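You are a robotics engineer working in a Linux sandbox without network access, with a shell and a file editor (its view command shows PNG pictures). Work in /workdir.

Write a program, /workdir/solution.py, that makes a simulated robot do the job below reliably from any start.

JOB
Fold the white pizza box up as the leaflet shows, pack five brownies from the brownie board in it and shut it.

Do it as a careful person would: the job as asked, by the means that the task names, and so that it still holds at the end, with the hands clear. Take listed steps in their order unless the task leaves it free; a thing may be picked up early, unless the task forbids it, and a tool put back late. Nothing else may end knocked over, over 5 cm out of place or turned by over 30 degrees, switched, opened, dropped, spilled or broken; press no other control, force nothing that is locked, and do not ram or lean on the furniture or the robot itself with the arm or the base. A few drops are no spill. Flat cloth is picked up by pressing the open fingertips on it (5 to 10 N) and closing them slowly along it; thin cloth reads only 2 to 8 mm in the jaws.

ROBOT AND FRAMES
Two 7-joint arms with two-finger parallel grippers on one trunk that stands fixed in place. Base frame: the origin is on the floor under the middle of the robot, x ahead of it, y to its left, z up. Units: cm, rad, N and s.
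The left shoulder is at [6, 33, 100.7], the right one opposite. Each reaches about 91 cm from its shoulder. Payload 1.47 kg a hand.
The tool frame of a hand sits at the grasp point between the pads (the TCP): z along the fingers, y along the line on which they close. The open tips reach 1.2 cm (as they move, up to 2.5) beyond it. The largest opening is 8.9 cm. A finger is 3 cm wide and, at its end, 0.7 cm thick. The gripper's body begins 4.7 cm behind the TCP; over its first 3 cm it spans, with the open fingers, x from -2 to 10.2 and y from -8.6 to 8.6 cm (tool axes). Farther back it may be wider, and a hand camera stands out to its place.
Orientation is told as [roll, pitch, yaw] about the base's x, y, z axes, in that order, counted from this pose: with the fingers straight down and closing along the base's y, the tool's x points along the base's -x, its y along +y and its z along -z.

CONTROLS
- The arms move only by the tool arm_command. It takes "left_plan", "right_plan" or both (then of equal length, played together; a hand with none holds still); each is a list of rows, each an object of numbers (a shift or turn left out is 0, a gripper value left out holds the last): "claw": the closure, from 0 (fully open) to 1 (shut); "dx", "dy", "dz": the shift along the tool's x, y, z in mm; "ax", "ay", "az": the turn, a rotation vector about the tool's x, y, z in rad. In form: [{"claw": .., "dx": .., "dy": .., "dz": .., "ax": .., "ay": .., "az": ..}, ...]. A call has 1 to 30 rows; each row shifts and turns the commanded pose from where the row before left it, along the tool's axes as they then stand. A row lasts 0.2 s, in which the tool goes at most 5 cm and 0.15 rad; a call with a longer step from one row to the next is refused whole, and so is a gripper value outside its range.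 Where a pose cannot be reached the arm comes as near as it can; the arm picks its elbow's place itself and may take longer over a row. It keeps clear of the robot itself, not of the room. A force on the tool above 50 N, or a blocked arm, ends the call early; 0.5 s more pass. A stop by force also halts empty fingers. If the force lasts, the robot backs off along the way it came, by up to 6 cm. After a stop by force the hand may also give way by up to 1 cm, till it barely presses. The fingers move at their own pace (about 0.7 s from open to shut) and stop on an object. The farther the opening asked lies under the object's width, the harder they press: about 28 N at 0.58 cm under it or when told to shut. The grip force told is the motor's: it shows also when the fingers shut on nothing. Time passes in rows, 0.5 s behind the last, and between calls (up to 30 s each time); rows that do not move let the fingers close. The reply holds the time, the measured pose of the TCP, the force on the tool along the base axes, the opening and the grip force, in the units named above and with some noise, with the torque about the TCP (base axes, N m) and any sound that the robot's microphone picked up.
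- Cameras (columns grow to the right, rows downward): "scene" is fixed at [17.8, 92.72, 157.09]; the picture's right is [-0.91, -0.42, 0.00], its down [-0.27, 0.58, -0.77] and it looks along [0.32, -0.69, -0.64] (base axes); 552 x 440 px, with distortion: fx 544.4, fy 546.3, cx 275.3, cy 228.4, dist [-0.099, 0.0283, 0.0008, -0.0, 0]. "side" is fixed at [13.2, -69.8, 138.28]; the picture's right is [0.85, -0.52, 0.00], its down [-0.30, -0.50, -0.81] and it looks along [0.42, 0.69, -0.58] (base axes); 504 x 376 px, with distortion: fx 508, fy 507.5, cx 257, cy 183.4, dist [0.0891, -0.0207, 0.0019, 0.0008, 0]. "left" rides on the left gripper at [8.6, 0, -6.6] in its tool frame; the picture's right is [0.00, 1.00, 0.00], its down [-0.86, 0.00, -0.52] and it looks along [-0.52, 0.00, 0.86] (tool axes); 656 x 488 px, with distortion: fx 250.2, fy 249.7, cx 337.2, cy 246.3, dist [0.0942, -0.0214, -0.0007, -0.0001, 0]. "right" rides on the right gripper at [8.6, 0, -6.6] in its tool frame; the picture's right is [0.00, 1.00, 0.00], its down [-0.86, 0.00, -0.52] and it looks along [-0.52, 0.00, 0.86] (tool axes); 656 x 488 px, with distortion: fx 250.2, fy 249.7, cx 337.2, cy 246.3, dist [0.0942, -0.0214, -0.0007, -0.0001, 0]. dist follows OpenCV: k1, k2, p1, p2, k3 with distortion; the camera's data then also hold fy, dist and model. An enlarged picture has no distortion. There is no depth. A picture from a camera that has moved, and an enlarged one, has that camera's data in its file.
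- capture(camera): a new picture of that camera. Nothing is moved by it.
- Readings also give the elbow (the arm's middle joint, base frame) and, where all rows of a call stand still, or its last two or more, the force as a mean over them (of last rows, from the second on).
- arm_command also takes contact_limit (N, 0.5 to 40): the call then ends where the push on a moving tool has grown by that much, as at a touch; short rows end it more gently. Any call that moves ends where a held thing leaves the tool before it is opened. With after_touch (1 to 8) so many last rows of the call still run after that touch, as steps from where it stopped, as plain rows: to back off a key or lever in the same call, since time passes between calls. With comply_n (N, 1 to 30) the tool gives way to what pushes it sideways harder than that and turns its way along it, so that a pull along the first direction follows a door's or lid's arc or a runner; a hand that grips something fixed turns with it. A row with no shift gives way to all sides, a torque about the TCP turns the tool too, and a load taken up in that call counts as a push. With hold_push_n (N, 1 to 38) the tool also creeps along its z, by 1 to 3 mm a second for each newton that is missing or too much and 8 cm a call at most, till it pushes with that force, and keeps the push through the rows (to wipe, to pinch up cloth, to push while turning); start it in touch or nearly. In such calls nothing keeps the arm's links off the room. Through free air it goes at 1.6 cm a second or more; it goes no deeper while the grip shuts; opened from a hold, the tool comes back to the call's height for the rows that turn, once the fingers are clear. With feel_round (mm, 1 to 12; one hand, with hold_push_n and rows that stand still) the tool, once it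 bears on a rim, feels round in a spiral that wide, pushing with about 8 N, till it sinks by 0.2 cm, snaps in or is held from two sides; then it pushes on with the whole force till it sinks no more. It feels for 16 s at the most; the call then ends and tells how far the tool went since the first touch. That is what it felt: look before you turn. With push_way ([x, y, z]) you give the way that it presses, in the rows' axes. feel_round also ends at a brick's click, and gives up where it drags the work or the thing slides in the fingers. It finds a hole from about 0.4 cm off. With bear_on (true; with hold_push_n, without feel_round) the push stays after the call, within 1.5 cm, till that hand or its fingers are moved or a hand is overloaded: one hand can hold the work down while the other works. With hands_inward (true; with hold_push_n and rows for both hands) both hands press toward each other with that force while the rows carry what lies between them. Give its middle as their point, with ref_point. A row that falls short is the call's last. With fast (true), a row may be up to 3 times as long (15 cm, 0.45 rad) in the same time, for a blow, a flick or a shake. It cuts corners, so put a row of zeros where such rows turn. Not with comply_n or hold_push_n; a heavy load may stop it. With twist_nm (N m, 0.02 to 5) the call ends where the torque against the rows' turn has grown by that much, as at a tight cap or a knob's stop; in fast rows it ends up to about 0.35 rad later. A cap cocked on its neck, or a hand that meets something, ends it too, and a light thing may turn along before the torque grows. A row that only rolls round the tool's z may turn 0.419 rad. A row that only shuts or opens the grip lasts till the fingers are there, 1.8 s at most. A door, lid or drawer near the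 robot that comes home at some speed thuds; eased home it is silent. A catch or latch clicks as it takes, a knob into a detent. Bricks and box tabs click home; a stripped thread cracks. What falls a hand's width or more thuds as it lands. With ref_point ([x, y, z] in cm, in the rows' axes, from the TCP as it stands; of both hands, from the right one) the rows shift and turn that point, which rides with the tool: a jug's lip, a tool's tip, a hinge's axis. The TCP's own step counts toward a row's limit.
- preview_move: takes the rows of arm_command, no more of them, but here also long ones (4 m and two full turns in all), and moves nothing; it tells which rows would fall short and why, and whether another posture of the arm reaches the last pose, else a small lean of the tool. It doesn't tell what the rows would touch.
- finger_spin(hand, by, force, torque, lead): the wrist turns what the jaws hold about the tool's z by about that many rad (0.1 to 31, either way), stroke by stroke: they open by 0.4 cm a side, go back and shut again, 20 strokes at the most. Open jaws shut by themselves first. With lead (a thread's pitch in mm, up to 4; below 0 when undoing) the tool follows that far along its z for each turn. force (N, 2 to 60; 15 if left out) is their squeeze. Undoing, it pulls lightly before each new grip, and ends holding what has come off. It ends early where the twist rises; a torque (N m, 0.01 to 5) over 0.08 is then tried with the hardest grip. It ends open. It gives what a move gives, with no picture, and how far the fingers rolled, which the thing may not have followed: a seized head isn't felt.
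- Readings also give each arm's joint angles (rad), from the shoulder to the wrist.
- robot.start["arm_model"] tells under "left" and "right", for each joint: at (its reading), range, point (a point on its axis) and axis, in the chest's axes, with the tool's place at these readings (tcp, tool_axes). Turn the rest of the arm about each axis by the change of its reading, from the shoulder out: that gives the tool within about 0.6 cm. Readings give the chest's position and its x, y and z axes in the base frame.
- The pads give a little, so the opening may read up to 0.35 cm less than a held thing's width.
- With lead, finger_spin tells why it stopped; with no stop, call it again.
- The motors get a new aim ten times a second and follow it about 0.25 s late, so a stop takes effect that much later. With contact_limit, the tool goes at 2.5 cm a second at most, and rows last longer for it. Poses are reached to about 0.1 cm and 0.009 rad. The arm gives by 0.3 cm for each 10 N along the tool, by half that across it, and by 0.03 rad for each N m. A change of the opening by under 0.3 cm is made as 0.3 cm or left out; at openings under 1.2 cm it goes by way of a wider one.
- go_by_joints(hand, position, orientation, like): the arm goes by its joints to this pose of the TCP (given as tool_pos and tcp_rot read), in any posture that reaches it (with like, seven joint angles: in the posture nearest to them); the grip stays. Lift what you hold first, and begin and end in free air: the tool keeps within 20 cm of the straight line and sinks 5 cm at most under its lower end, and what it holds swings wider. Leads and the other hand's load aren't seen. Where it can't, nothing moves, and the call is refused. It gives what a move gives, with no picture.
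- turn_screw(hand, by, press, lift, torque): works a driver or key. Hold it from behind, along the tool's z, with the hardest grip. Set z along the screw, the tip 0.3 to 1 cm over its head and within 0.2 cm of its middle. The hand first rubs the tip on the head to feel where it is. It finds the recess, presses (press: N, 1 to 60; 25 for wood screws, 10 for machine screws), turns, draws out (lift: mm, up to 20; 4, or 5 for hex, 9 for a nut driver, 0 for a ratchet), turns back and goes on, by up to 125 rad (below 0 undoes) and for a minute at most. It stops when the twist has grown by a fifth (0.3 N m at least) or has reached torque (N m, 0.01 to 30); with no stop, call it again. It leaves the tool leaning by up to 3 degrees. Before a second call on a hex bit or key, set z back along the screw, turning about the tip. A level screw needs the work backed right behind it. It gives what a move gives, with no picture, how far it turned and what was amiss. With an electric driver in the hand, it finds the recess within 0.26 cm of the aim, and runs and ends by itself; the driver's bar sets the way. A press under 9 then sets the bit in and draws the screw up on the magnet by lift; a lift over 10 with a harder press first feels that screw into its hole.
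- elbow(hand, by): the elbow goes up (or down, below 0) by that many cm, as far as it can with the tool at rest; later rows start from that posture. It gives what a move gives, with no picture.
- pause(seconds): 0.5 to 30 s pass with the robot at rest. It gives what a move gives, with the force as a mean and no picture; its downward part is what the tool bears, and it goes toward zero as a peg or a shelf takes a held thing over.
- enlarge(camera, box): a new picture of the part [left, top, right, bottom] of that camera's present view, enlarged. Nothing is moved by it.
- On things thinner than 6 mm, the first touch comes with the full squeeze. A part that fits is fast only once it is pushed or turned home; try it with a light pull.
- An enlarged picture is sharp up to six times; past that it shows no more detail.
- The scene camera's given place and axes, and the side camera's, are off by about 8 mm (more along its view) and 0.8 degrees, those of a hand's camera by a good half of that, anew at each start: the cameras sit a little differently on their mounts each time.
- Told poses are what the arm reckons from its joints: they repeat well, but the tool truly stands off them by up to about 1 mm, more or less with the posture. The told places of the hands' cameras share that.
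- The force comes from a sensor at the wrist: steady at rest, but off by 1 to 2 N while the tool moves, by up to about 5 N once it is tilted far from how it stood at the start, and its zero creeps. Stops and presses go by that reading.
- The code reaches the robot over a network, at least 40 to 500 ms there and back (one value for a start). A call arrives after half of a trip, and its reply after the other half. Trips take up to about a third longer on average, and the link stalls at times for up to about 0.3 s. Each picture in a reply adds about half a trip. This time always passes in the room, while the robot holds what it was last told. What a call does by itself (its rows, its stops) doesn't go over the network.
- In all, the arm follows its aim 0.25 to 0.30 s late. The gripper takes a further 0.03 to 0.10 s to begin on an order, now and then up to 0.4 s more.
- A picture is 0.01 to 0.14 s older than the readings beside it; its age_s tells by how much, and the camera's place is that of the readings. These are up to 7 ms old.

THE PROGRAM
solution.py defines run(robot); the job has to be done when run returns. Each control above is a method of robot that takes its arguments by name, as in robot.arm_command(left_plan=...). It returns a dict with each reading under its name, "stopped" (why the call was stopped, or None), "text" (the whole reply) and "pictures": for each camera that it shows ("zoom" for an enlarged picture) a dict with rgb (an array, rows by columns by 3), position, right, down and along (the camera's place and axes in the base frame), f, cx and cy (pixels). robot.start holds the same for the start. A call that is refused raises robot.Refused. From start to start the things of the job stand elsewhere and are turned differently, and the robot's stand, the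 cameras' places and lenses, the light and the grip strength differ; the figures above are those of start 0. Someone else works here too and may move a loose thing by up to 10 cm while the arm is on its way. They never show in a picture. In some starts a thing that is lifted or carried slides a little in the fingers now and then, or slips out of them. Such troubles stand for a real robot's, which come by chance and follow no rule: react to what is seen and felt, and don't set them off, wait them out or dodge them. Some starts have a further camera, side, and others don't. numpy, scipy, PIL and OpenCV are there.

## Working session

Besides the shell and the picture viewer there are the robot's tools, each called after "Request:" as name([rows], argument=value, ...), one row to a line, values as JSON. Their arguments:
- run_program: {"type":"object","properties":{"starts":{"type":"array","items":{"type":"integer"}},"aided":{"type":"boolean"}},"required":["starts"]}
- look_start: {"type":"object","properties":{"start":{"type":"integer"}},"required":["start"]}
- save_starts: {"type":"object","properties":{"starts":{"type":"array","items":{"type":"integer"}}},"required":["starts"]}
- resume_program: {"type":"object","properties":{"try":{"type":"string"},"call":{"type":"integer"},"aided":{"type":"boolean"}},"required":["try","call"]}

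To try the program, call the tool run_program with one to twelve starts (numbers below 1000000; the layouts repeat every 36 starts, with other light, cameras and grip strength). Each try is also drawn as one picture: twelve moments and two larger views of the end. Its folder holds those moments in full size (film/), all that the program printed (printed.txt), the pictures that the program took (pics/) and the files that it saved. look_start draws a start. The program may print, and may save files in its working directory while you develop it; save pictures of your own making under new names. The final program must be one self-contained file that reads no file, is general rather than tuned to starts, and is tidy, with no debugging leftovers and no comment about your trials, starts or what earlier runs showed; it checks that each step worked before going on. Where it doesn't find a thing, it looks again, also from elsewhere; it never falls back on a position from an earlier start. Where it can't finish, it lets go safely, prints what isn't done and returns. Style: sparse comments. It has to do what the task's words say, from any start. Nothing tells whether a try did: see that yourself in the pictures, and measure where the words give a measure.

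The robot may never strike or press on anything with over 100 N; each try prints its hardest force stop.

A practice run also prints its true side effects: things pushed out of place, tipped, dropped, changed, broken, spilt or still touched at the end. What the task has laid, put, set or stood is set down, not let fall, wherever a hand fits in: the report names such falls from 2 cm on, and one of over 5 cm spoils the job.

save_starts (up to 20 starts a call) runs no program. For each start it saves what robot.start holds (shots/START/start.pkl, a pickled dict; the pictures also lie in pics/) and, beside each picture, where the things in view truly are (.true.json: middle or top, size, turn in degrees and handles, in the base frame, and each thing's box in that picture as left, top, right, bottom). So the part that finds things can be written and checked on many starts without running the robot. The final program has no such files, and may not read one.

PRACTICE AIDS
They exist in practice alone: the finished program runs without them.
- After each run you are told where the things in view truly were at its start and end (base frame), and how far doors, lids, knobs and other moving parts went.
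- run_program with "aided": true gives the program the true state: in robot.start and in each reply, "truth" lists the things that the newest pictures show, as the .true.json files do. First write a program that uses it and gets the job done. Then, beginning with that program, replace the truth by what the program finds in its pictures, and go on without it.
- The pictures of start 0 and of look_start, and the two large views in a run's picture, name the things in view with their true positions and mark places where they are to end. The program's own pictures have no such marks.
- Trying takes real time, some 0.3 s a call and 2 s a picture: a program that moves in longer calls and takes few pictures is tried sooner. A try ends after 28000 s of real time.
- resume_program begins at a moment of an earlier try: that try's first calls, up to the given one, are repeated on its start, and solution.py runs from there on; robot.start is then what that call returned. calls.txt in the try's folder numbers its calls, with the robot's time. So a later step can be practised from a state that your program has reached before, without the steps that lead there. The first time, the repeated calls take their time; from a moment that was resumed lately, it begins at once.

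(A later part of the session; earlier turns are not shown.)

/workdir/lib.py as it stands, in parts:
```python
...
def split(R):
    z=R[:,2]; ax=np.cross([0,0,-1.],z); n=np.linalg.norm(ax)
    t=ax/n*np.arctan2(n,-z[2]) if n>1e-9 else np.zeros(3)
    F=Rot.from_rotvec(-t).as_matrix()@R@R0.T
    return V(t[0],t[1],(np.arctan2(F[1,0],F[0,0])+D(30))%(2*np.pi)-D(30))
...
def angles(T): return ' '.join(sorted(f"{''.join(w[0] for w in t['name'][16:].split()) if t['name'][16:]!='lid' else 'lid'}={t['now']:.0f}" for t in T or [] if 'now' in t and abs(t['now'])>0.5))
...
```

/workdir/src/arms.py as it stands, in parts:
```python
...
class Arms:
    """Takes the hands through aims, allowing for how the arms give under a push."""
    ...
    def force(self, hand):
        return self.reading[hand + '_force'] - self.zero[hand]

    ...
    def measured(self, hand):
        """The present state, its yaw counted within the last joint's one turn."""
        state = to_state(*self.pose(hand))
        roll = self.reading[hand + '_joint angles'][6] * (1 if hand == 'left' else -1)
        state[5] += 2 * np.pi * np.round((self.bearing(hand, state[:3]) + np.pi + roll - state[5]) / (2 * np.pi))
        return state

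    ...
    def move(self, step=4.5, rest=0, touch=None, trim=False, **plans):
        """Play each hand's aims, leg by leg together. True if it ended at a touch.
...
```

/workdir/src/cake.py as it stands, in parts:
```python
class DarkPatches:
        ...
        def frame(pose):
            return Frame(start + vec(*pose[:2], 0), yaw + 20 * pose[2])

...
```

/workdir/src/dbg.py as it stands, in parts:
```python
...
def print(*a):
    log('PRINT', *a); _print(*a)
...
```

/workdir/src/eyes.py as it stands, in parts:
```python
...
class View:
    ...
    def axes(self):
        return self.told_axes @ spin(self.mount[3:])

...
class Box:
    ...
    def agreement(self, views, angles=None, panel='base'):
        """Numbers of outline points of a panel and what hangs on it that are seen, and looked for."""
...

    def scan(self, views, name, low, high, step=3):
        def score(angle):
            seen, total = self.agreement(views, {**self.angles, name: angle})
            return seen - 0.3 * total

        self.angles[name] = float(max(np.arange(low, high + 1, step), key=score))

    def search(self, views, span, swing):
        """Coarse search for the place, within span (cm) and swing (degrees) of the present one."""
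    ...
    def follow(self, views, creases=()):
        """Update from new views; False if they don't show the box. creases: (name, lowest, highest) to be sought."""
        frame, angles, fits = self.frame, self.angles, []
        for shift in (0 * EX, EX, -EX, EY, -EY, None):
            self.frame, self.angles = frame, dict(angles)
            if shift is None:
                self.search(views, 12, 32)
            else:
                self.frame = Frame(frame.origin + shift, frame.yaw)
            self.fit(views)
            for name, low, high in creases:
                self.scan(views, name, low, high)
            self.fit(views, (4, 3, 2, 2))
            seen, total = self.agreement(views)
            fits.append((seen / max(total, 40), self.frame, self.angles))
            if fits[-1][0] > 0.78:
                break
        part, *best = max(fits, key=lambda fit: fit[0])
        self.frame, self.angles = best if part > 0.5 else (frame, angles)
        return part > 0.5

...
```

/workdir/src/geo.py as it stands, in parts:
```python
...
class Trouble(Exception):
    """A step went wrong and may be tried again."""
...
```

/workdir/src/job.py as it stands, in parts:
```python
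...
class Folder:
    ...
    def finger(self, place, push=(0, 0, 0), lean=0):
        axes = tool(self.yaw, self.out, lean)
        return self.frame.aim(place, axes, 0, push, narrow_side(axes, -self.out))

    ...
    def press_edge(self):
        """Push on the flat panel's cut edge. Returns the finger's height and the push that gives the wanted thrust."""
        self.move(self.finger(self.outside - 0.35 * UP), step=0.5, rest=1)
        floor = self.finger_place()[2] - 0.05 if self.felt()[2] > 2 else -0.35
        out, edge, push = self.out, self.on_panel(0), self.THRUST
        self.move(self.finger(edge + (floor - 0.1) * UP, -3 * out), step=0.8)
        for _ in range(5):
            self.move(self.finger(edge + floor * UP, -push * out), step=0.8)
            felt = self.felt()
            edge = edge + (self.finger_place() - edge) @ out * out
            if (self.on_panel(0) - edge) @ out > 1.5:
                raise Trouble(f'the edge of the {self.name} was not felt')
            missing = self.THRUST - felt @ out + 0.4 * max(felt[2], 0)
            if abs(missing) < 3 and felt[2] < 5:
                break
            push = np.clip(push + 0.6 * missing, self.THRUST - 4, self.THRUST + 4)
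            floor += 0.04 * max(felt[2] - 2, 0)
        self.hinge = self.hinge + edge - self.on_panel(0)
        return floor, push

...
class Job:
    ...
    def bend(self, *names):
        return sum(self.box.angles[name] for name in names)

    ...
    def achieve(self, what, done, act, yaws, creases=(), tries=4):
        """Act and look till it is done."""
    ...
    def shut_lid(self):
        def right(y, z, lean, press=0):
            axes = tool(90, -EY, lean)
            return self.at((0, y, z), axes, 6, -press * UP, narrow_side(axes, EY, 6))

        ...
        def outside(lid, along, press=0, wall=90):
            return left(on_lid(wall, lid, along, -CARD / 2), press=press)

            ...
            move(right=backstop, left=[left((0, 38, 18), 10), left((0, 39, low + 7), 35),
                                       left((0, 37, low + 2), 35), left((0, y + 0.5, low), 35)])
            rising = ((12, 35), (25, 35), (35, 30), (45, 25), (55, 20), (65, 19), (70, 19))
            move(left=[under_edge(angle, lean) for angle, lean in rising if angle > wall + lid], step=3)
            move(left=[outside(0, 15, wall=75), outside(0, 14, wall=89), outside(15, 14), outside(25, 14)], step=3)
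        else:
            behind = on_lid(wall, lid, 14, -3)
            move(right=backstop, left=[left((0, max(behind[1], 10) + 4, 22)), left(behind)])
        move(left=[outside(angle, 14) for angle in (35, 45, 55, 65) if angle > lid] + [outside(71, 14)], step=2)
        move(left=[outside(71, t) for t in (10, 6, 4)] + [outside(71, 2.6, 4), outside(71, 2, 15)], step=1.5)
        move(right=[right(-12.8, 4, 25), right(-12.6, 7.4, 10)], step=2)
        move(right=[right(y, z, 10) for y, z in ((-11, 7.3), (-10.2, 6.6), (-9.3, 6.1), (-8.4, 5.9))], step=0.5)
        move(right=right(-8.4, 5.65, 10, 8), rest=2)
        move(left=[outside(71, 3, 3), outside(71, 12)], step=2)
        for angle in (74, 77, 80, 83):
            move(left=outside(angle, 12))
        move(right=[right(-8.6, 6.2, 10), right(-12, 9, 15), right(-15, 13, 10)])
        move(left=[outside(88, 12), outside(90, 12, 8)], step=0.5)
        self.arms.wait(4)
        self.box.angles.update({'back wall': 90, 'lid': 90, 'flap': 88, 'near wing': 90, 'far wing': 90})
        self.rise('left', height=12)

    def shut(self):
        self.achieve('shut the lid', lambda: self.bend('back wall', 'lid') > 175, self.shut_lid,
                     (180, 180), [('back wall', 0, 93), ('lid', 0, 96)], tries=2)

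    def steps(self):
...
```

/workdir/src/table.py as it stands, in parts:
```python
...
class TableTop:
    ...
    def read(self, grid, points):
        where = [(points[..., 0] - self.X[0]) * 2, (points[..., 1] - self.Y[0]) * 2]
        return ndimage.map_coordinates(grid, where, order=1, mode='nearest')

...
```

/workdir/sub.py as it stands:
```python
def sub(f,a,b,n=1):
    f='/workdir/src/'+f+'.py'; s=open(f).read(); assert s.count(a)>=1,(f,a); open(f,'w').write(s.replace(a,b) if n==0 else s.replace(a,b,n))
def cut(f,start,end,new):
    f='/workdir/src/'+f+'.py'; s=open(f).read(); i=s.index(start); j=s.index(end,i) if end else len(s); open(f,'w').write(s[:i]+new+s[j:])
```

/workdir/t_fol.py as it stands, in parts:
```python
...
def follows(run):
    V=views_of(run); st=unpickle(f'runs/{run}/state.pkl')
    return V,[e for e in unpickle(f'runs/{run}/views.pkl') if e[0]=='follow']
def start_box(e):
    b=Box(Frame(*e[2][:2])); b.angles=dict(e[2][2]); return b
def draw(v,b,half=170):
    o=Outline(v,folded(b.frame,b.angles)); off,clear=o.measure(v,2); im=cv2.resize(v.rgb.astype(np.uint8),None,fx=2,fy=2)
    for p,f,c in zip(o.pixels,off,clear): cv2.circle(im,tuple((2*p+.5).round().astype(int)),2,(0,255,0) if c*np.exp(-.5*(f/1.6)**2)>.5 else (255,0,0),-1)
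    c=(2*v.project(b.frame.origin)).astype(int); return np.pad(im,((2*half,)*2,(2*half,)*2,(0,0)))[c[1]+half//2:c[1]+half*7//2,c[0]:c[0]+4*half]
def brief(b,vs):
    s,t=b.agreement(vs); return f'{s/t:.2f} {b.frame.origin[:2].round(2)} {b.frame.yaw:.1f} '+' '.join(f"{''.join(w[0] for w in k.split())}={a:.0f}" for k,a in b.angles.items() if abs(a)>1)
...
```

```bash
cd /workdir && cat > /tmp/st.py <<'E'
import re,glob,collections,numpy as np
R=collections.defaultdict(list)
for f in sorted(glob.glob('/workdir/runs/0[78]*/log.txt')):
    if int(f.split('/')[3][:3])<73: continue
    L=open(f).read().split('\n'); step=None
    for i,l in enumerate(L):
        if l.startswith('== '): step=l.split()[1]
        if ' bear_on ' in l and step in('2','3','6','10','11','12'):
            h='r' if step=='6' else 'l'; v=[]
            for m in L[i+1:i+5]:
                g=re.search(h+r'\(([-\d. ]+)\) F\(([-\d ]+)\)',m)
                if not g: break
                v.append([float(x) for x in (g[1]+' '+g[2]).split()]+[('stopped' in m)*1])
            if len(v)>=3 and v[1][2]<.2 and v[1][2]>-.5: R[step].append((f.split('/')[3],v))
for s,rs in R.items():
    print('step',s,len(rs))
    for k in (1,2,3):
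        a=np.array([v[k][2:] for _,v in rs if len(v)>k])
        print('  stage',k,'z',np.percentile(a[:,0],[0,50,100]).round(2),'Fx',np.percentile(a[:,1],[0,50,100]),'Fy',np.percentile(a[:,2],[0,50,100]),'Fz',np.percentile(a[:,3],[0,50,90,100]),'stops',a[:,4].sum())
E
python3 /tmp/st.py; grep -H "passed its limit" runs/07[3-9]*/printed.txt runs/08*/printed.txt | cut -c1-150
```

```text
step 3 48
  stage 1 z [-0.19 -0.04  0.15] Fx [-4. -1.  1.] Fy [-1.  0.  2.] Fz [2. 4. 6. 7.] stops 0.0
  stage 2 z [-0.17 -0.05  0.17] Fx [2. 3. 7.] Fy [-1.  0.  1.] Fz [0.  2.5 4.  4. ] stops 0.0
  stage 3 z [-0.17 -0.06  0.19] Fx [16. 19. 21.] Fy [0. 1. 2.] Fz [0.  2.  2.3 4. ] stops 0.0
step 6 47
  stage 1 z [-0.19 -0.05  0.06] Fx [-5. -3. -1.] Fy [-2. -1.  1.] Fz [ 3.  6.  8. 10.] stops 0.0
  stage 2 z [-0.19 -0.05  0.08] Fx [-3. -1.  1.] Fy [-8. -5. -3.] Fz [2. 4. 5. 6.] stops 0.0
  stage 3 z [-0.2  -0.05  0.08] Fx [-2.  0.  3.] Fy [-23. -21. -19.] Fz [0. 2. 3. 4.] stops 0.0
step 10 45
  stage 1 z [-0.16 -0.05  0.14] Fx [-5. -2. -1.] Fy [-2.  0.  1.] Fz [ 3.  6.  8. 11.] stops 0.0
  stage 2 z [-0.16 -0.05  0.14] Fx [-2. -1.  1.] Fy [2. 4. 8.] Fz [1. 3. 4. 6.] stops 0.0
  stage 3 z [-0.16 -0.04  0.15] Fx [-3.  0.  2.] Fy [18. 21. 25.] Fz [0. 2. 3. 5.] stops 0.0
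step 12 44
  stage 1 z [-0.16 -0.05  0.14] Fx [-4. -2.  0.] Fy [-1. -0.  1.] Fz [3. 5. 7. 8.] stops 0.0
  stage 2 z [-0.16 -0.05  0.16] Fx [2. 2. 4.] Fy [0. 0. 1.] Fz [2. 3. 4. 5.] stops 0.0
  stage 3 z [-0.16 -0.06  0.16] Fx [14. 18. 20.] Fy [ 0. -0.  1.] Fz [0.  2.5 4.  5. ] stops 0.0
step 2 9
  stage 1 z [-0.17 -0.05  0.06] Fx [-4. -3. -1.] Fy [-1.  1.  4.] Fz [ 5.   7.   9.2 10. ] stops 0.0
  stage 2 z [-0.15 -0.07  0.06] Fx [-7. -6. -3.] Fy [-1.  0.  1.] Fz [3. 5. 6. 6.] stops 0.0
  stage 3 z [-0.15 -0.05  0.07] Fx [-22. -22. -19.] Fy [-1.  0.  1.] Fz [0. 2. 4. 4.] stops 0.0
step 11 16
  stage 1 z [-0.42 -0.11 -0.02] Fx [-5. -2.  0.] Fy [0.  0.5 3. ] Fz [ 0.   7.  10.5 13. ] stops 0.0
  stage 2 z [-0.5  -0.1  -0.02] Fx [-8. -4. -1.] Fy [-1.  0.  2.] Fz [0.  4.5 7.  7. ] stops 2.0
  stage 3 z [-0.44 -0.09 -0.02] Fx [-20. -18. -17.] Fy [0. 1. 3.] Fz [-3.  1.  2.  4.] stops 0.0
runs/073_start51/printed.txt:lock the front wall: stopped in row 29 (left hand): the force on the tool passed its limit at 50 N (the readings are from
runs/076_start60/printed.txt:fold the far side up: stopped in row 2 (left hand): the force on the tool passed its limit at 50 N (the readings are from
runs/076_start61/printed.txt:move the box to a free place: stopped in row 3 (left hand): the force on the tool passed its limit at 50 N (the readings 
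runs/079_start66/printed.txt:pack a brownie: stopped in row 2 (right hand): the force on the tool passed its limit at 58 N (the readings are from afte
runs/080_start76/printed.txt:fold the back ears in: stopped in row 7 (left hand): the force on the tool passed its limit at 58 N (the readings are fro
runs/081_start101/printed.txt:move the box to a free place: stopped in row 5 (left hand): the force on the tool passed its limit at 50 N (the readings
runs/081_start103/printed.txt:fold the near wing up: stopped in row 2 (left hand): the force on the tool passed its limit at 57 N (the readings are fr
runs/081_start108/printed.txt:shut the lid: stopped in row 3 (left hand): the force on the tool passed its limit at 50 N (the readings are from after 
runs/081_start108/printed.txt:shut the lid: stopped in row 8 (left hand): the force on the tool passed its limit at 62 N (the readings are from after 
runs/081_start112/printed.txt:fold the near wing up: stopped in row 2 (left hand): the force on the tool passed its limit at 50 N (the readings are fr
```

```bash
cd /workdir && ./T 076 61 1 200 | head -8; ./T 076 60 3 200 | grep -B7 -A1 "passed its" | head -12;  ./T 081 101 0 200 | tail -5; grep -h -A4 "^== 1 " runs/08[01]*/log.txt | grep -E "^\[1[89]\]|^\[2[0-9]\]" | cut -c1-150 | head -30
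```

```text
== 1 lay it out call 15 robot 29s real 50s
  COVERED 0.292
[16] 33 r(-13.72 -25.33 19.92) F(0 1 -1) w0.00   Er[16,-31,129,0.3,0.2,-0.2]
  BROWNIES 4 of 5 0.2s -0.1 -0.1 -0.2 -0.6 | 0.0 -0.1 -0.2 -0.9 | 0.0 -0.2 -0.2 1.7 | 0.0 -0.1 -0.3 -0.1
[18] 35 r(-22.54 -18.64 19.98) F(0 -0 -0) w0.00  
  BROWNIES 6 of 5 1.0s -0.1 -0.1 -0.2 -0.6 | 0.0 -0.1 -0.2 -0.9 | 0.0 -0.2 -0.2 1.7 | 0.0 -0.1 -0.3 -0.1 | 0.0 0.0 -0.3 0.0 | -17.0 -5.5 -0.3 -12.2
[20] 40 r(-12.40 -28.90 2.80) F(0 0 0) w8.84   Er[29,-29,119,0.2,0.7,-0.3]
  BROWNIES 2 of 5 0.2s -0.0 0.1 -0.2 -0.3 | -0.1 0.3 -0.3 0.8
[44] 104 l(15.87 1.51 0.06) F(2 0 3) w0.00 |r F(-9 1 32)  
[45] 105 l(15.73 1.49 0.04) F(16 1 4) w0.00 |r F(-9 0 33)  
[46] 106 l(15.72 1.49 0.04) F(19 1 2) w0.00 |r F(-9 0 33)  
[47] 108 l(15.65 1.56 0.27) F(20 1 -0) w0.00 |r F(-10 0 34) fs=3 
[48] 109 l(15.55 1.59 0.93) F(19 2 -1) w0.00 |r F(-10 0 33) fs=10 
[49] 111 l(15.40 1.66 1.41) F(23 2 1) w0.00 |r F(-11 0 34) fs=16 
[50] 112 l(15.04 1.65 2.32) F(20 2 4) w0.00 |r F(-11 0 34) fs=27 
[51] 114 l(16.70 1.54 0.05) F(-1 -0 2) w0.00 fs=8 stopped in row 2 (left hand): the force on the tool passed its limit at 50 N (the readings
PRINT fold the far side up: stopped in row 2 (left hand): the force on the tool passed its limit at 50 N (the readings are from after the stop)
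[52] 116 ease_off l(16.70 1.54 0.05) F(-1 0 2) w0.00 r(-5.03 1.04 5.41) F(0 0 0) w0.00
[10] 23 r(-0.02 -3.95 0.38) F(0 0 6) w0.00  
[11] 25 r(-0.04 -3.93 9.99) F(-0 -1 -0) w0.00  
[12] 27 l(2.97 17.22 17.17) F(0 -0 0) w0.00 r(2.97 -14.85 17.02) F(-0 -1 -0) w0.00   El[18,30,128,0.2,0.3,-0.0] Er[26,-39,122,-0.5,0.7,1.3]
[13] 31 straighten right[ 0.5  0.3 -0.1  1.7  0.   1.1  0.5] l(2.96 17.22 17.16) F(0 0 0) w0.00 r(2.95 -14.84 17.01) F(-0 -1 -0) w0.00
  LOOK True 253/261 0.3s at [54.79  5.11 73.84] -3.8 true [] 
[18] 31 r(-18.21 -17.96 19.99) F(-0 -0 -1) w0.00  
[18] 32 r(-2.50 -23.44 20.09) F(-0 0 0) w0.00  
[18] 37 l(-3.32 31.89 0.19) F(4 -3 11) w0.00 r(0.49 -7.83 0.14) F(-5 -2 13) w0.00  
[18] 37 r(-15.67 -16.05 20.02) F(1 -0 0) w0.00  
[18] 37 r(-3.93 -21.28 20.11) F(-0 0 0) w0.00  
[18] 43 l(-13.53 38.07 0.31) F(5 -3 14) w0.00 r(-7.08 -1.75 0.25) F(3 -5 14) w0.00   El[19,36,127,-0.2,0.3,0.0]
[18] 34 l(-10.82 24.06 0.23) F(4 3 12) w0.00 r(-17.58 -15.33 0.27) F(6 4 15) w0.00   Er[20,-21,124,0.7,0.5,0.0]
[18] 46 r(12.01 -25.48 2.91) F(0 -0 -0) w8.87   Er[34,-31,112,0.1,1.0,-0.2]
[18] 45 l(2.10 36.50 0.18) F(-4 -2 16) w0.00 r(-13.73 -0.29 0.24) F(5 -5 14) w0.00   Er[22,-24,124,0.4,0.5,0.3]
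[18] 41 l(-8.43 34.23 0.26) F(-0 -0 2) w0.00 r(-5.87 -6.07 0.29) F(0 1 -0) w0.00  stopped in row 5 (left hand): the force on the tool passed its limit
[18] 32 l(-13.23 28.75 0.24) F(5 4 13) w0.00 r(5.32 -6.61 0.25) F(-6 -3 15) w0.00   El[16,36,128,-0.3,0.2,0.1]
[18] 37 r(-18.18 -17.91 20.11) F(-0 -0 0) w0.00  
[18] 38 l(-13.23 39.67 0.18) F(3 -5 14) w0.00 r(-15.55 -0.36 0.23) F(4 -5 16) w0.00   El[13,35,130,-0.2,0.1,-0.0] Er[18,-23,126,0.7,0.4,0.1]
[18] 32 r(-2.65 -23.48 20.02) F(0 0 -0) w0.00  
[18] 34 l(-0.13 35.62 0.17) F(-3 -5 16) w0.00 r(-10.73 -2.92 0.16) F(4 -4 12) w0.00  
[18] 40 r(-2.61 -20.16 19.97) F(-0 0 -0) w0.00   Er[15,-33,129,-0.3,0.1,0.4]
[18] 31 l(-3.17 32.00 0.17) F(4 -3 11) w0.00 r(0.52 -7.76 0.18) F(-7 -4 17) w0.00  
```

```bash
cd /workdir && cat t_fol.py; cat > /tmp/e.py <<'E'
import sys; sys.path.insert(0,'/workdir')
from sub import *
sub('eyes','''    def scan(self, views, name, low, high, step=3):
        def score(angle):
            seen, total = self.agreement(views, {**self.angles, name: angle})
            return seen - 0.3 * total

        self.angles[name] = float(max(np.arange(low, high + 1, step), key=score))
''','''    def scan(self, views, name, low, high, *alike):
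        """Seek a crease's angle between low and high; the alike ones are given the same."""
        def score(angles):
            seen, total = self.agreement(views, angles)
            return seen - 0.3 * total

        self.angles = max(({**self.angles, **dict.fromkeys((name, *alike), float(angle))}
                           for angle in range(low, high + 1, 3)), key=score)
''')
sub('eyes','''            for name, low, high in creases:
                self.scan(views, name, low, high)
''','''            for crease in creases:
                self.scan(views, *crease)
''')
sub('job','''        self.move(self.finger(edge + (floor - 0.1) * UP, -3 * out), step=0.8)
''','''        # Slid along the table, the fingertip may jam.
        skim = [self.finger(edge + gap * out + (floor + 0.15) * UP) for gap in (0.8, 0.3)]
        self.move(skim + [self.finger(edge + (floor - 0.1) * UP, -3 * out)], step=0.8)
''')
sub('job','''        move(right=[right(y, z, 10) for y, z in ((-11, 7.3), (-10.2, 6.6), (-9.3, 6.1), (-8.4, 5.9))], step=0.5)
        move(right=right(-8.4, 5.65, 10, 8), rest=2)
        move(left=[outside(71, 3, 3), outside(71, 12)], step=2)
        for angle in (74, 77, 80, 83):
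            move(left=outside(angle, 12))
''','''        move(right=[right(y, z, 10) for y, z in ((-11, 7.5), (-10.2, 7), (-9.3, 6.7), (-8.4, 6.5))], step=0.5)
        if self.arms.force('right') @ self.box.frame.axes[:, 1] < -9:
            raise Trouble('the flap does not go in')
        move(right=right(-8.4, 5.65, 10, 8), step=0.5, rest=2)
        move(left=[outside(71, 3, 3), outside(71, 12)], step=2)
        for angle in (74, 77, 80, 83):
            move(left=outside(angle, 12))
            if np.linalg.norm(self.arms.force('left')) > 28:
                raise Trouble('the lid is caught')
''')
sub('job','''        move(left=[outside(angle, 14) for angle in (35, 45, 55, 65) if angle > lid] + [outside(71, 14)], step=2)
''','''        self.box.angles.update({'back wall': 50, 'lid': 45})
        move(left=[outside(angle, 14) for angle in (35, 45, 55, 65) if angle > lid] + [outside(71, 14)], step=2)
''')
sub('job','''        self.achieve('shut the lid', lambda: self.bend('back wall', 'lid') > 175, self.shut_lid,
                     (180, 180), [('back wall', 0, 93), ('lid', 0, 96)], tries=2)
''','''        self.achieve('shut the lid', lambda: self.bend('back wall', 'lid') > 175, self.shut_lid, (180, 180),
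                     [('lid', 0, 93, 'back wall'), ('back wall', 0, 93), ('lid', 0, 96), ('flap', 39, 90)], tries=3)
''')
E
python3 /tmp/e.py && ./M
```

```text
from t_cake import *
def follows(run):
    V=views_of(run); st=unpickle(f'runs/{run}/state.pkl')
    return V,[e for e in unpickle(f'runs/{run}/views.pkl') if e[0]=='follow']
def start_box(e):
    b=Box(Frame(*e[2][:2])); b.angles=dict(e[2][2]); return b
def draw(v,b,half=170):
    o=Outline(v,folded(b.frame,b.angles)); off,clear=o.measure(v,2); im=cv2.resize(v.rgb.astype(np.uint8),None,fx=2,fy=2)
    for p,f,c in zip(o.pixels,off,clear): cv2.circle(im,tuple((2*p+.5).round().astype(int)),2,(0,255,0) if c*np.exp(-.5*(f/1.6)**2)>.5 else (255,0,0),-1)
    c=(2*v.project(b.frame.origin)).astype(int); return np.pad(im,((2*half,)*2,(2*half,)*2,(0,0)))[c[1]+half//2:c[1]+half*7//2,c[0]:c[0]+4*half]
def brief(b,vs):
    s,t=b.agreement(vs); return f'{s/t:.2f} {b.frame.origin[:2].round(2)} {b.frame.yaw:.1f} '+' '.join(f"{''.join(w[0] for w in k.split())}={a:.0f}" for k,a in b.angles.items() if abs(a)>1)
if __name__=='__main__':
    V,F=follows(sys.argv[1]); e=F[int(sys.argv[2])]; vs=[V[i] for i in e[1]]; b=start_box(e); print(e[1],e[4],brief(b,vs))
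    b.follow(vs,e[3]); print(brief(b,vs)); cv2.imwrite('v/a.png',np.hstack([draw(v,b) for v in vs])[:,:,::-1])
Tue Dec 29 11:46:31 2026
```

```bash
cd /workdir && cat > /tmp/t.py <<'E'
import sys; sys.path.insert(0,'/workdir')
from t_fol import *
C=[('lid', 0, 93, 'back wall'), ('back wall', 0, 93), ('lid', 0, 96), ('flap', 39, 90)]
V,F=follows('081_start108'); ims=[]
for k,prior in ((-2,(50,45,47)),(-2,(90,90,88)),(-2,(17,1,47)),(-1,(50,45,47))):
    e=F[k]; vs=[V[i] for i in e[1]]; b=start_box(F[-2]); b.angles.update(zip(('back wall','lid','flap'),prior))
    ok=b.follow(vs,C); print(ok,prior,brief(b,vs))
    if prior[0]==50: ims.append(np.hstack([draw(v,b) for v in vs]))
cv2.imwrite('v/a.png',np.vstack(ims)[:,:,::-1])
for s in (103,112,100,101,102,104,105,106,107,109,110):
    V,F=follows(f'081_start{s}'); e=F[-1]; vs=[V[i] for i in e[1]]; b=start_box(e); ok=b.follow(vs,C); a=b.angles; n,t=b.agreement(vs)
    print(s,ok,round(n/t,2),t,b.frame.origin.round(1),*[round(a[k]) for k in('back wall','lid','flap')])
E
python3 /tmp/t.py
```

```text
True (50, 45, 47) 0.68 [43.92  2.78] -1.6 fw=88 wt=91 iw=86 bw=54 l=47 f=39 ns=90 nfe=90 nbe=89 nw=89 fs=89 ffe=90 fbe=89 fw=93
True (90, 90, 88) 0.73 [43.92  2.75] -1.6 fw=88 wt=91 iw=87 bw=53 l=46 f=81 ns=90 nfe=90 nbe=89 nw=93 fs=89 ffe=90 fbe=89 fw=93
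True (17, 1, 47) 0.73 [43.92  2.75] -1.6 fw=88 wt=91 iw=87 bw=53 l=46 f=81 ns=90 nfe=90 nbe=89 nw=93 fs=89 ffe=90 fbe=90 fw=96
True (50, 45, 47) 0.77 [45.23  0.98] -3.2 fw=90 wt=92 iw=86 bw=53 l=46 f=39 ns=90 nfe=90 nbe=91 nw=96 fs=90 ffe=90 fbe=90 fw=94
103 True 0.72 271 [49.9  0.8 74. ] 90 91 73
112 True 0.64 361 [51.5  0.4 74. ] 88 98 66
100 True 0.74 304 [49.7  1.  74. ] 86 96 84
101 True 0.75 320 [49.  1. 74.] 88 94 88
102 True 0.69 327 [51.4  0.9 74. ] 88 98 72
104 True 0.73 324 [53.5  1.  74. ] 87 95 73
105 True 0.72 348 [49.1  1.  74. ] 88 97 69
106 True 0.68 257 [53.5  1.1 74. ] 90 90 87
107 True 0.75 315 [44.4  1.1 74. ] 89 96 72
109 True 0.76 338 [48.9  0.7 74. ] 87 95 72
110 True 0.75 320 [53.1  1.2 73.9] 88 94 72
```

View /workdir/v/a.png

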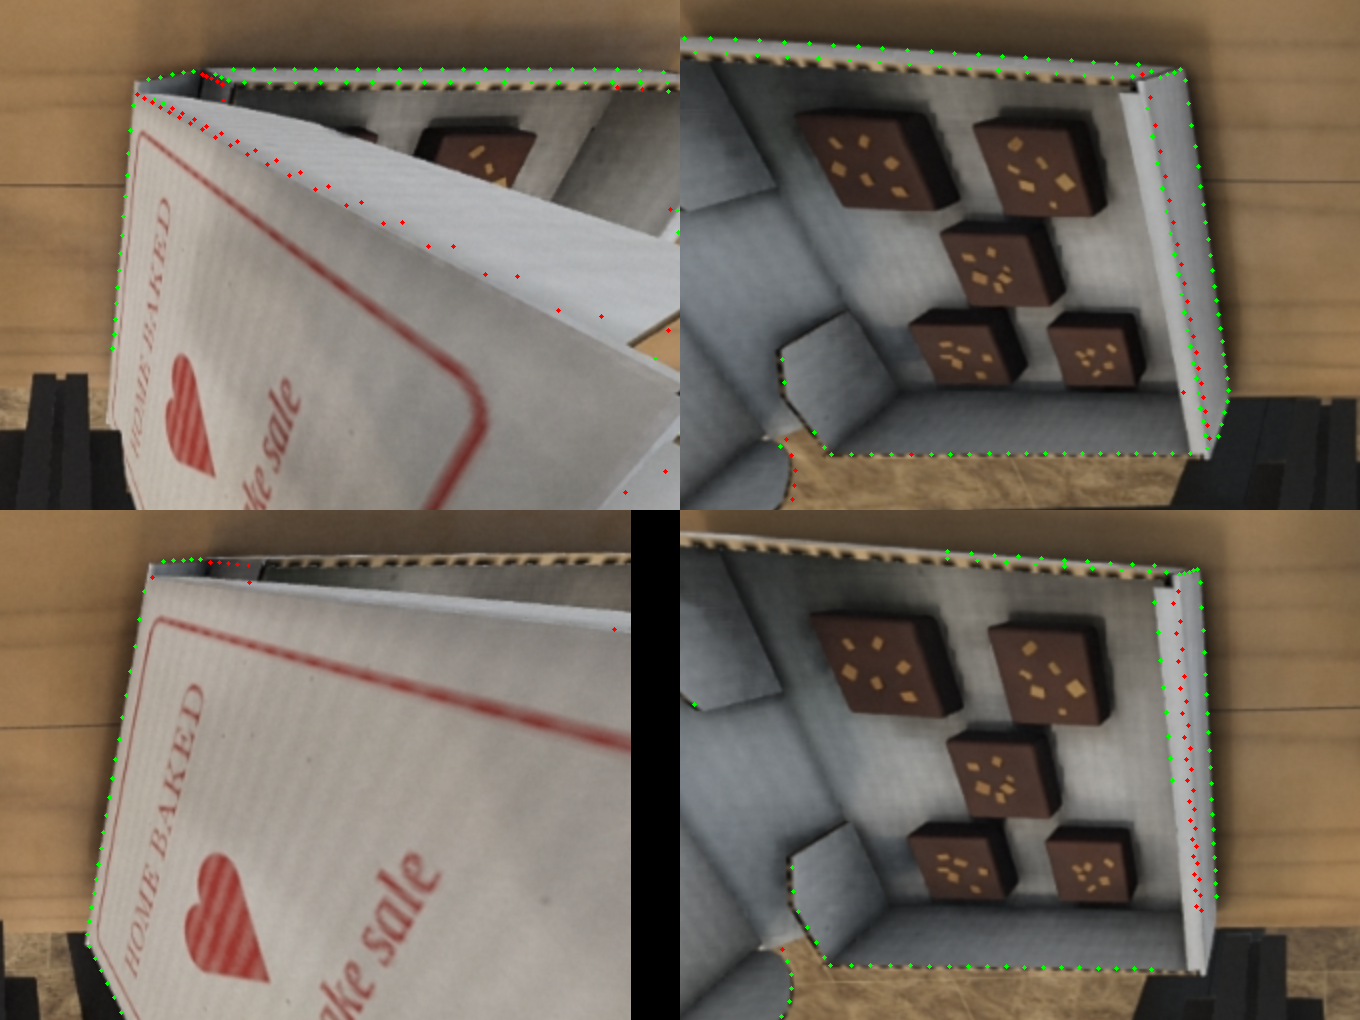

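```bash
cd /workdir && cat > /tmp/e.py <<'E'
import sys; sys.path.insert(0,'/workdir')
from sub import *
sub('job',", ('lid', 0, 96), ('flap', 39, 90)], tries=3)",", ('lid', 0, 96)], tries=3)")
E
python3 /tmp/e.py; cat > src/patch.py <<'E'

_sl = Job.shut_lid
def sl(s):
    if not hasattr(D, 'once'):
        D.once = 1; s.arms.state = {h: s.arms.measured(h) for h in HANDS}; s.box.angles.update({'back wall': 50, 'lid': 45})
        raise Trouble('forced')
    _sl(s)
Job.shut_lid = sl
E
./M from=081_start108:15
```

```text
resume 081_start108 call 358
Tue Dec 29 11:51:44 2026
```

Request:
resume_program(try="081_start108", call=365, aided=true)

```text
start 108: the program ran to its end; ended at 757 s after 44 calls; force stops 0; side effects: none; picture: runs/084_start108/film.png
truly, at the start (base frame, cm): white pizza box middle [52.9, -4.7, 74.2], turned -4.0 degrees; brownie middle [63.2, -29.9, 76.1], turned 69.0 degrees; white pizza box inside top [53.0, -4.6, 74.3], turned -4.0 degrees; brownie middle [52.3, -32.7, 76.1], turned 60.0 degrees; brownie middle [46.3, -25.8, 76.2], turned 64.0 degrees; brownie middle [59.9, -36.5, 76.0], turned 62.0 degrees; brownie middle [55.5, -26.2, 76.2], turned 67.0 degrees; brownie board middle [53.9, -29.4, 74.7], turned 64.0 degrees; white pizza box left side middle [41.3, -3.9, 74.2], turned to -0.0 degrees (shut 90.0, open 0.0); white pizza box left back ear middle [42.2, 8.2, 74.1], turned to 0.0 degrees (shut 90.0, open 0.0); white pizza box back wall middle [53.8, 7.4, 74.1], turned to 0.0 degrees (shut 90.0, open 0.0); white pizza box inner wall middle [51.6, -22.7, 74.1], turned to -0.0 degrees (shut 90.0, open 0.0); white pizza box left front ear middle [40.4, -16.1, 74.2], turned to -0.0 degrees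 (shut 90.0, open 0.0); white pizza box front wall middle [52.0, -16.9, 74.2], turned to 0.0 degrees (shut 90.0, open 0.0); white pizza box right side middle [64.6, -5.6, 74.2], turned to 0.0 degrees (shut 90.0, open 0.0); white pizza box wall top middle [51.8, -19.8, 74.2], turned to -0.0 degrees (shut 90.0, open 0.0)
truly, at the end (base frame, cm): white pizza box middle [44.3, 6.1, 74.1], turned -1.0 degrees; brownie middle [49.1, 9.7, 75.2], turned 89.0 degrees; white pizza box inside top [44.3, 6.3, 74.3], turned -1.0 degrees; brownie middle [49.0, 2.9, 75.2], turned 89.0 degrees; brownie middle [44.2, 6.3, 75.2], turned 89.0 degrees; brownie middle [39.1, 9.9, 75.2], turned 89.0 degrees; brownie middle [39.0, 3.0, 75.2], turned 89.0 degrees; white pizza box lid flap middle [44.2, 0.0, 91.0], turned to -29.5 degrees (shut 90.0, open 0.0); white pizza box lid middle [44.3, 8.7, 84.2], turned to 64.0 degrees (shut 90.0, open 0.0); white pizza box wall top middle [44.2, -3.2, 79.3], turned to 82.7 degrees (shut 90.0, open 0.0); white pizza box right lid wing middle [52.9, 7.2, 82.7], turned to 92.0 degrees (shut 90.0, open 0.0); white pizza box back wall middle [44.4, 16.1, 76.7], turned to 83.2 degrees (shut 90.0, open 0.0); white pizza box right back ear middle [50.7, 15.4, 76.7], turned to 89.2 degrees (shut 90.0, open 0.0); white pizza box front wall middle [44.2, -3.6, 76.7], turned to 89.5 degrees (shut 90.0, open 0.0); white pizza box inner wall middle [44.2, -2.9, 76.8], turned to 96.4 degrees (shut 90.0, open 0.0); white pizza box right front ear middle [50.4, -3.3, 76.7], turned to 89.6 degrees (shut 90.0, open 0.0)
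truly, parts that move: white pizza box left side turns from 90 (shut) to 0 (open) degrees: -0 at the start, -0 to 89.7 on the way, 89.7 at the end; white pizza box left back ear turns from 90 (shut) to 0 (open) degrees: 0 at the start, 0 to 89.4 on the way, 89.4 at the end; white pizza box back wall turns from 90 (shut) to 0 (open) degrees: 0 at the start, 0 to 87.5 on the way, 83.2 at the end; white pizza box inner wall turns from 90 (shut) to 0 (open) degrees: -0 at the start, -0 to 97 on the way, 96.4 at the end; white pizza box left front ear turns from 90 (shut) to 0 (open) degrees: -0 at the start, -0 to -0 on the way, -0 at the end; white pizza box front wall turns from 90 (shut) to 0 (open) degrees: 0 at the start, 0 to 90.5 on the way, 89.5 at the end; white pizza box right side turns from 90 (shut) to 0 (open) degrees: 0 at the start, 0 to 89.7 on the way, 89.7 at the end; white pizza box wall top turns from 90 (shut) to 0 (open) degrees: -0 at the start, -0 to 82.7 on the way, 82.7 at the end
shut the lid: forced
Stopped: could not shut the lid. Not done: shut the lid
```

```bash
cd /workdir && cut -c1-200 runs/084_start108/log.txt
```

```text
== 15 shut the lid call 358 robot 638s real 5s
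PRINT shut the lid: forced
[359] 639 l(0.20 9.48 5.69) F(-7 5 31) w0.00 r(-0.13 -10.01 5.27) F(1 -3 -3) w7.53 bw=86 fbe=89 fs=89 fW=94 flap=81 fw=90 iw=97 lid=74 nW=93 wt=82  El[14,32,129,-0.2,0.1,0.6] Er[14,-29,129,0.3,0.1,0.2
[360] 641 l(-0.06 9.21 12.67) F(-1 0 0) w0.00 r(-0.19 -9.55 14.12) F(0 0 -1) w7.53 bw=65 flap=48 lid=54 ns=89 
[361] 644 l(2.84 16.69 15.70) F(-1 0 0) w0.00 r(2.97 -14.55 17.08) F(1 0 -0) w0.00 bw=50 lid=46 
  LOOK True 175/244 12.4s at [44.26  1.4  73.97] -0.6 true ([44.2, 1.3, 74.1], 0.0) bw=53 fbe=89 ffe=90 fs=89 fW=95 flap=45 fw=90 iw=84!97 lid=41!46 nbe=89 nfe=90 ns=89 nW=91 wt=90!82
[364] 661 l(-0.16 15.84 16.68) F(-0 0 0) w0.00 r(-0.02 -10.45 2.14) F(0 -1 -0) w5.98 ffe=90 lid=44  El[5,30,130,-0.3,-0.2,0.5]
[365] 664 l(-0.34 -2.42 8.18) F(-1 2 3) w0.00 flap=46 lid=78  El[17,30,128,-0.1,0.3,0.7]
   BOX MOVED [44.2, 1.9, 74.1] 0.0 -> [44.8, 8.7, 74.1] 0.0
[366] 667 l(0.22 8.23 5.48) F(1 -11 41) w0.00 bw=88 flap=-68 lid=95 
[367] 668 r(-0.03 -13.42 6.94) F(1 -0 -0) w5.98 |l F(0 -12 40) nbe=89 
[368] 671 r(-0.02 -9.25 6.13) F(0 -0 -0) w5.98 |l F(0 -11 41)  
[369] 673 r(-0.31 -9.40 4.69) F(0 -0 -1) w5.98 |l F(0 -11 41)  
   BOX MOVED [44.8, 8.8, 74.1] 0.0 -> [44.1, 5.3, 74.1] -1.0
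[370] 675 l(-0.35 -0.48 7.48) F(-1 0 0) w0.00 flap=-27 lid=86 
[371] 676 l(-0.39 -0.72 6.86) F(-0 0 1) w0.00 lid=88 
[372] 677 l(-0.41 -0.83 6.25) F(-1 0 1) w0.00 lid=91 
[373] 678 l(-0.38 -0.94 5.87) F(-3 2 7) w0.00 flap=-33 
[374] 679 l(-0.39 -0.97 5.63) F(-5 5 15) w0.00 flap=-53 
[375] 680 r(-0.03 -15.89 12.50) F(1 0 -0) w5.98 |l F(-3 3 11) flap=-57 lid=94  Er[8,-32,130,0.3,-0.1,0.0]
[376] 682 l(-0.13 -1.21 5.22) F(-9 7 44) w0.00 flap=-69 
[378] 688 l(-0.51 -1.40 10.58) F(-0 0 0) w0.00  
[379] 691 l(2.75 16.80 15.62) F(-1 0 -0) w0.00 r(2.97 -14.51 17.06) F(1 0 -0) w0.00 bw=83 flap=-29 lid=64  El[10,31,130,-0.3,-0.0,0.6]
[380] 692 straighten left[ 0.  -0.   0.3  2.2  0.   1.   0.3] l(2.71 16.83 15.58) F(-1 0 0) w0.00 r(2.96 -14.52 17.08) F(0 0 -0) w0.00
  LOOK True 127/243 14.1s at [44.05  2.86 73.97] -0.9 true ([44.1, 5.0, 74.1], -1.0) bw=75!83 fbe=89 ffe=90 fs=90 fW=91 flap=88!-29 fw=92 iw=84 lid=63 nbe=89 nfe=90 ns=91 nW=90 wt=91!83
[383] 711 l(0.14 3.85 16.12) F(-1 0 0) w0.00 r(-0.08 -10.35 2.12) F(0 -0 -0) w5.98   Er[17,-28,128,0.4,0.2,0.1]
[384] 713 l(0.16 -2.26 9.39) F(-1 0 1) w0.00 lid=79 
[385] 716 l(0.23 8.67 5.82) F(-2 -9 23) w0.00 bw=87 lid=92 
[386] 717 r(-0.09 -13.42 6.94) F(1 -0 0) w5.98 |l F(-1 -9 23)  
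[387] 720 r(-0.11 -9.23 6.04) F(0 -2 0) w5.98 g0.7 |l F(-1 -5 22) flap=-50 
[388] 722 r(-0.34 -9.33 4.67) F(0 0 -0) w5.98 |l F(-1 -5 22)  
[389] 724 l(0.17 -0.34 8.81) F(-1 0 0) w0.00 flap=-29 lid=80 
[390] 724 l(0.11 -0.58 8.22) F(-0 0 0) w0.00 lid=83 
[391] 725 l(0.19 -0.68 7.62) F(-1 0 1) w0.00 lid=85 
[392] 726 l(0.16 -0.81 7.01) F(-0 0 1) w0.00 lid=88  El[16,29,129,0.1,0.2,0.5]
[393] 727 l(0.15 -0.90 6.41) F(-1 1 2) w0.00 flap=-36 lid=90 
[394] 728 r(-0.03 -15.90 12.52) F(0 -0 -0) w5.98 flap=-29  Er[8,-32,130,0.4,-0.1,-0.0]
[395] 730 l(0.26 -1.06 5.29) F(-2 2 17) w0.00 flap=-68 lid=95 
[397] 736 l(0.44 -1.13 11.96) F(-1 0 0) w0.00 flap=-60 lid=92 
[398] 739 l(3.15 16.91 16.94) F(-0 0 0) w0.00 r(2.94 -14.50 17.09) F(0 0 -0) w0.00 bw=83 flap=-30 lid=64  El[9,31,130,0.0,-0.1,0.3]
  LOOK True 138/250 14.7s at [44.29  4.17 73.97] -0.9 true ([44.3, 6.1, 74.1], -1.0) bw=77!83 fbe=89 ffe=90 fs=90 fW=94 flap=88!-30 fw=91 iw=84!96 lid=61 nbe=89 nfe=90 ns=91 nW=90 wt=90!83
PRINT Stopped: could not shut the lid. Not done: shut the lid
[401] 756 l(3.10 15.51 16.90) F(-1 0 0) w0.00 r(2.58 -15.33 17.19) F(0 -0 -0) w0.00  
[402] 756 l(3.29 15.44 17.30) F(-1 0 0) w0.00 r(2.48 -14.83 17.77) F(1 -0 0) w0.00  
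== end call 402 robot 756s real 229s
```

```bash
cd /workdir && cat > src/patch.py <<'E'

_mv = Arms.move
def mv(s, *a, **k):
    out = _mv(s, *a, **k)
    D.k = getattr(D, 'k', 0) + 1
    if D.k == 7: raise Trouble('forced')
    return out
Arms.move = mv
E
./M from=081_start108:15
```

```text
resume 081_start108 call 358
Tue Dec 29 11:56:22 2026
```

Request:
resume_program(try="081_start108", call=358, aided=true)

```text
start 108: the program ran to its end; ended at 726 s after 32 calls; force stops 1, the hardest at 68 N; side effects: none; picture: runs/085_start108/film.png
truly, at the start (base frame, cm): white pizza box middle [52.9, -4.7, 74.2], turned -4.0 degrees; brownie middle [63.2, -29.9, 76.1], turned 69.0 degrees; white pizza box inside top [53.0, -4.6, 74.3], turned -4.0 degrees; brownie middle [52.3, -32.7, 76.1], turned 60.0 degrees; brownie middle [46.3, -25.8, 76.2], turned 64.0 degrees; brownie middle [59.9, -36.5, 76.0], turned 62.0 degrees; brownie middle [55.5, -26.2, 76.2], turned 67.0 degrees; brownie board middle [53.9, -29.4, 74.7], turned 64.0 degrees; white pizza box left side middle [41.3, -3.9, 74.2], turned to -0.0 degrees (shut 90.0, open 0.0); white pizza box left back ear middle [42.2, 8.2, 74.1], turned to 0.0 degrees (shut 90.0, open 0.0); white pizza box back wall middle [53.8, 7.4, 74.1], turned to 0.0 degrees (shut 90.0, open 0.0); white pizza box inner wall middle [51.6, -22.7, 74.1], turned to -0.0 degrees (shut 90.0, open 0.0); white pizza box left front ear middle [40.4, -16.1, 74.2], turned to -0.0 degrees (shut 90.0, open 0.0); white pizza box front wall middle [52.0, -16.9, 74.2], turned to 0.0 degrees (shut 90.0, open 0.0); white pizza box right side middle [64.6, -5.6, 74.2], turned to 0.0 degrees (shut 90.0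, open 0.0); white pizza box wall top middle [51.8, -19.8, 74.2], turned to -0.0 degrees (shut 90.0, open 0.0)
truly, at the end (base frame, cm): white pizza box middle [45.6, -0.3, 74.1], turned -3.0 degrees; brownie middle [50.7, 3.6, 75.2], turned 87.0 degrees; white pizza box inside top [45.6, -0.1, 74.3], turned -3.0 degrees; brownie middle [50.2, -3.3, 75.2], turned 87.0 degrees; brownie middle [45.5, 0.3, 75.2], turned 87.0 degrees; brownie middle [40.5, 4.3, 75.2], turned 87.0 degrees; brownie middle [40.2, -2.9, 75.2], turned 87.0 degrees; white pizza box lid middle [46.3, 11.6, 87.1], turned to 48.8 degrees (shut 90.0, open 0.0); white pizza box lid flap middle [46.1, 8.8, 97.3], turned to 48.4 degrees (shut 90.0, open 0.0); white pizza box right lid wing middle [54.9, 9.1, 87.2], turned to 90.1 degrees (shut 90.0, open 0.0); white pizza box left lid wing middle [37.5, 10.1, 87.2], turned to 90.5 degrees (shut 90.0, open 0.0); white pizza box wall top middle [45.1, -9.6, 79.3], turned to 82.2 degrees (shut 90.0, open 0.0); white pizza box front wall middle [45.1, -9.9, 76.7], turned to 89.5 degrees (shut 90.0, open 0.0); white pizza box inner wall middle [45.1, -9.2, 76.8], turned to 96.9 degrees (shut 90.0, open 0.0); white pizza box right front ear middle [51.4, -9.9, 76.8], turned to 89.8 degrees (shut 90.0, open 0.0); white pizza box back wall middle [46.3, 11.1, 76.1], turned to 48.3 degrees (shut 90.0, open 0.0)
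truly, parts that move: white pizza box left side turns from 90 (shut) to 0 (open) degrees: -0 at the start, -0 to 88.9 on the way, 88.9 at the end; white pizza box left back ear turns from 90 (shut) to 0 (open) degrees: 0 at the start, 0 to 90.9 on the way, 89.3 at the end; white pizza box back wall turns from 90 (shut) to 0 (open) degrees: 0 at the start, 0 to 86.5 on the way, 48.3 at the end; white pizza box inner wall turns from 90 (shut) to 0 (open) degrees: -0 at the start, -0 to 97 on the way, 96.9 at the end; white pizza box left front ear turns from 90 (shut) to 0 (open) degrees: -0 at the start, -0 to 89.6 on the way, 89.6 at the end; white pizza box front wall turns from 90 (shut) to 0 (open) degrees: 0 at the start, 0 to 90.5 on the way, 89.5 at the end; white pizza box right side turns from 90 (shut) to 0 (open) degrees: 0 at the start, 0 to 89.2 on the way, 89.2 at the end; white pizza box wall top turns from 90 (shut) to 0 (open) degrees: -0 at the start, -0 to 82.2 on the way, 82.2 at the end
shut the lid: forced
shut the lid: the flap does not go in
shut the lid: stopped in row 10 (left hand): the force on the tool passed its limit at 68 N (the readings are from after the stop)
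Stopped: could not shut the lid. Not done: shut the lid
```

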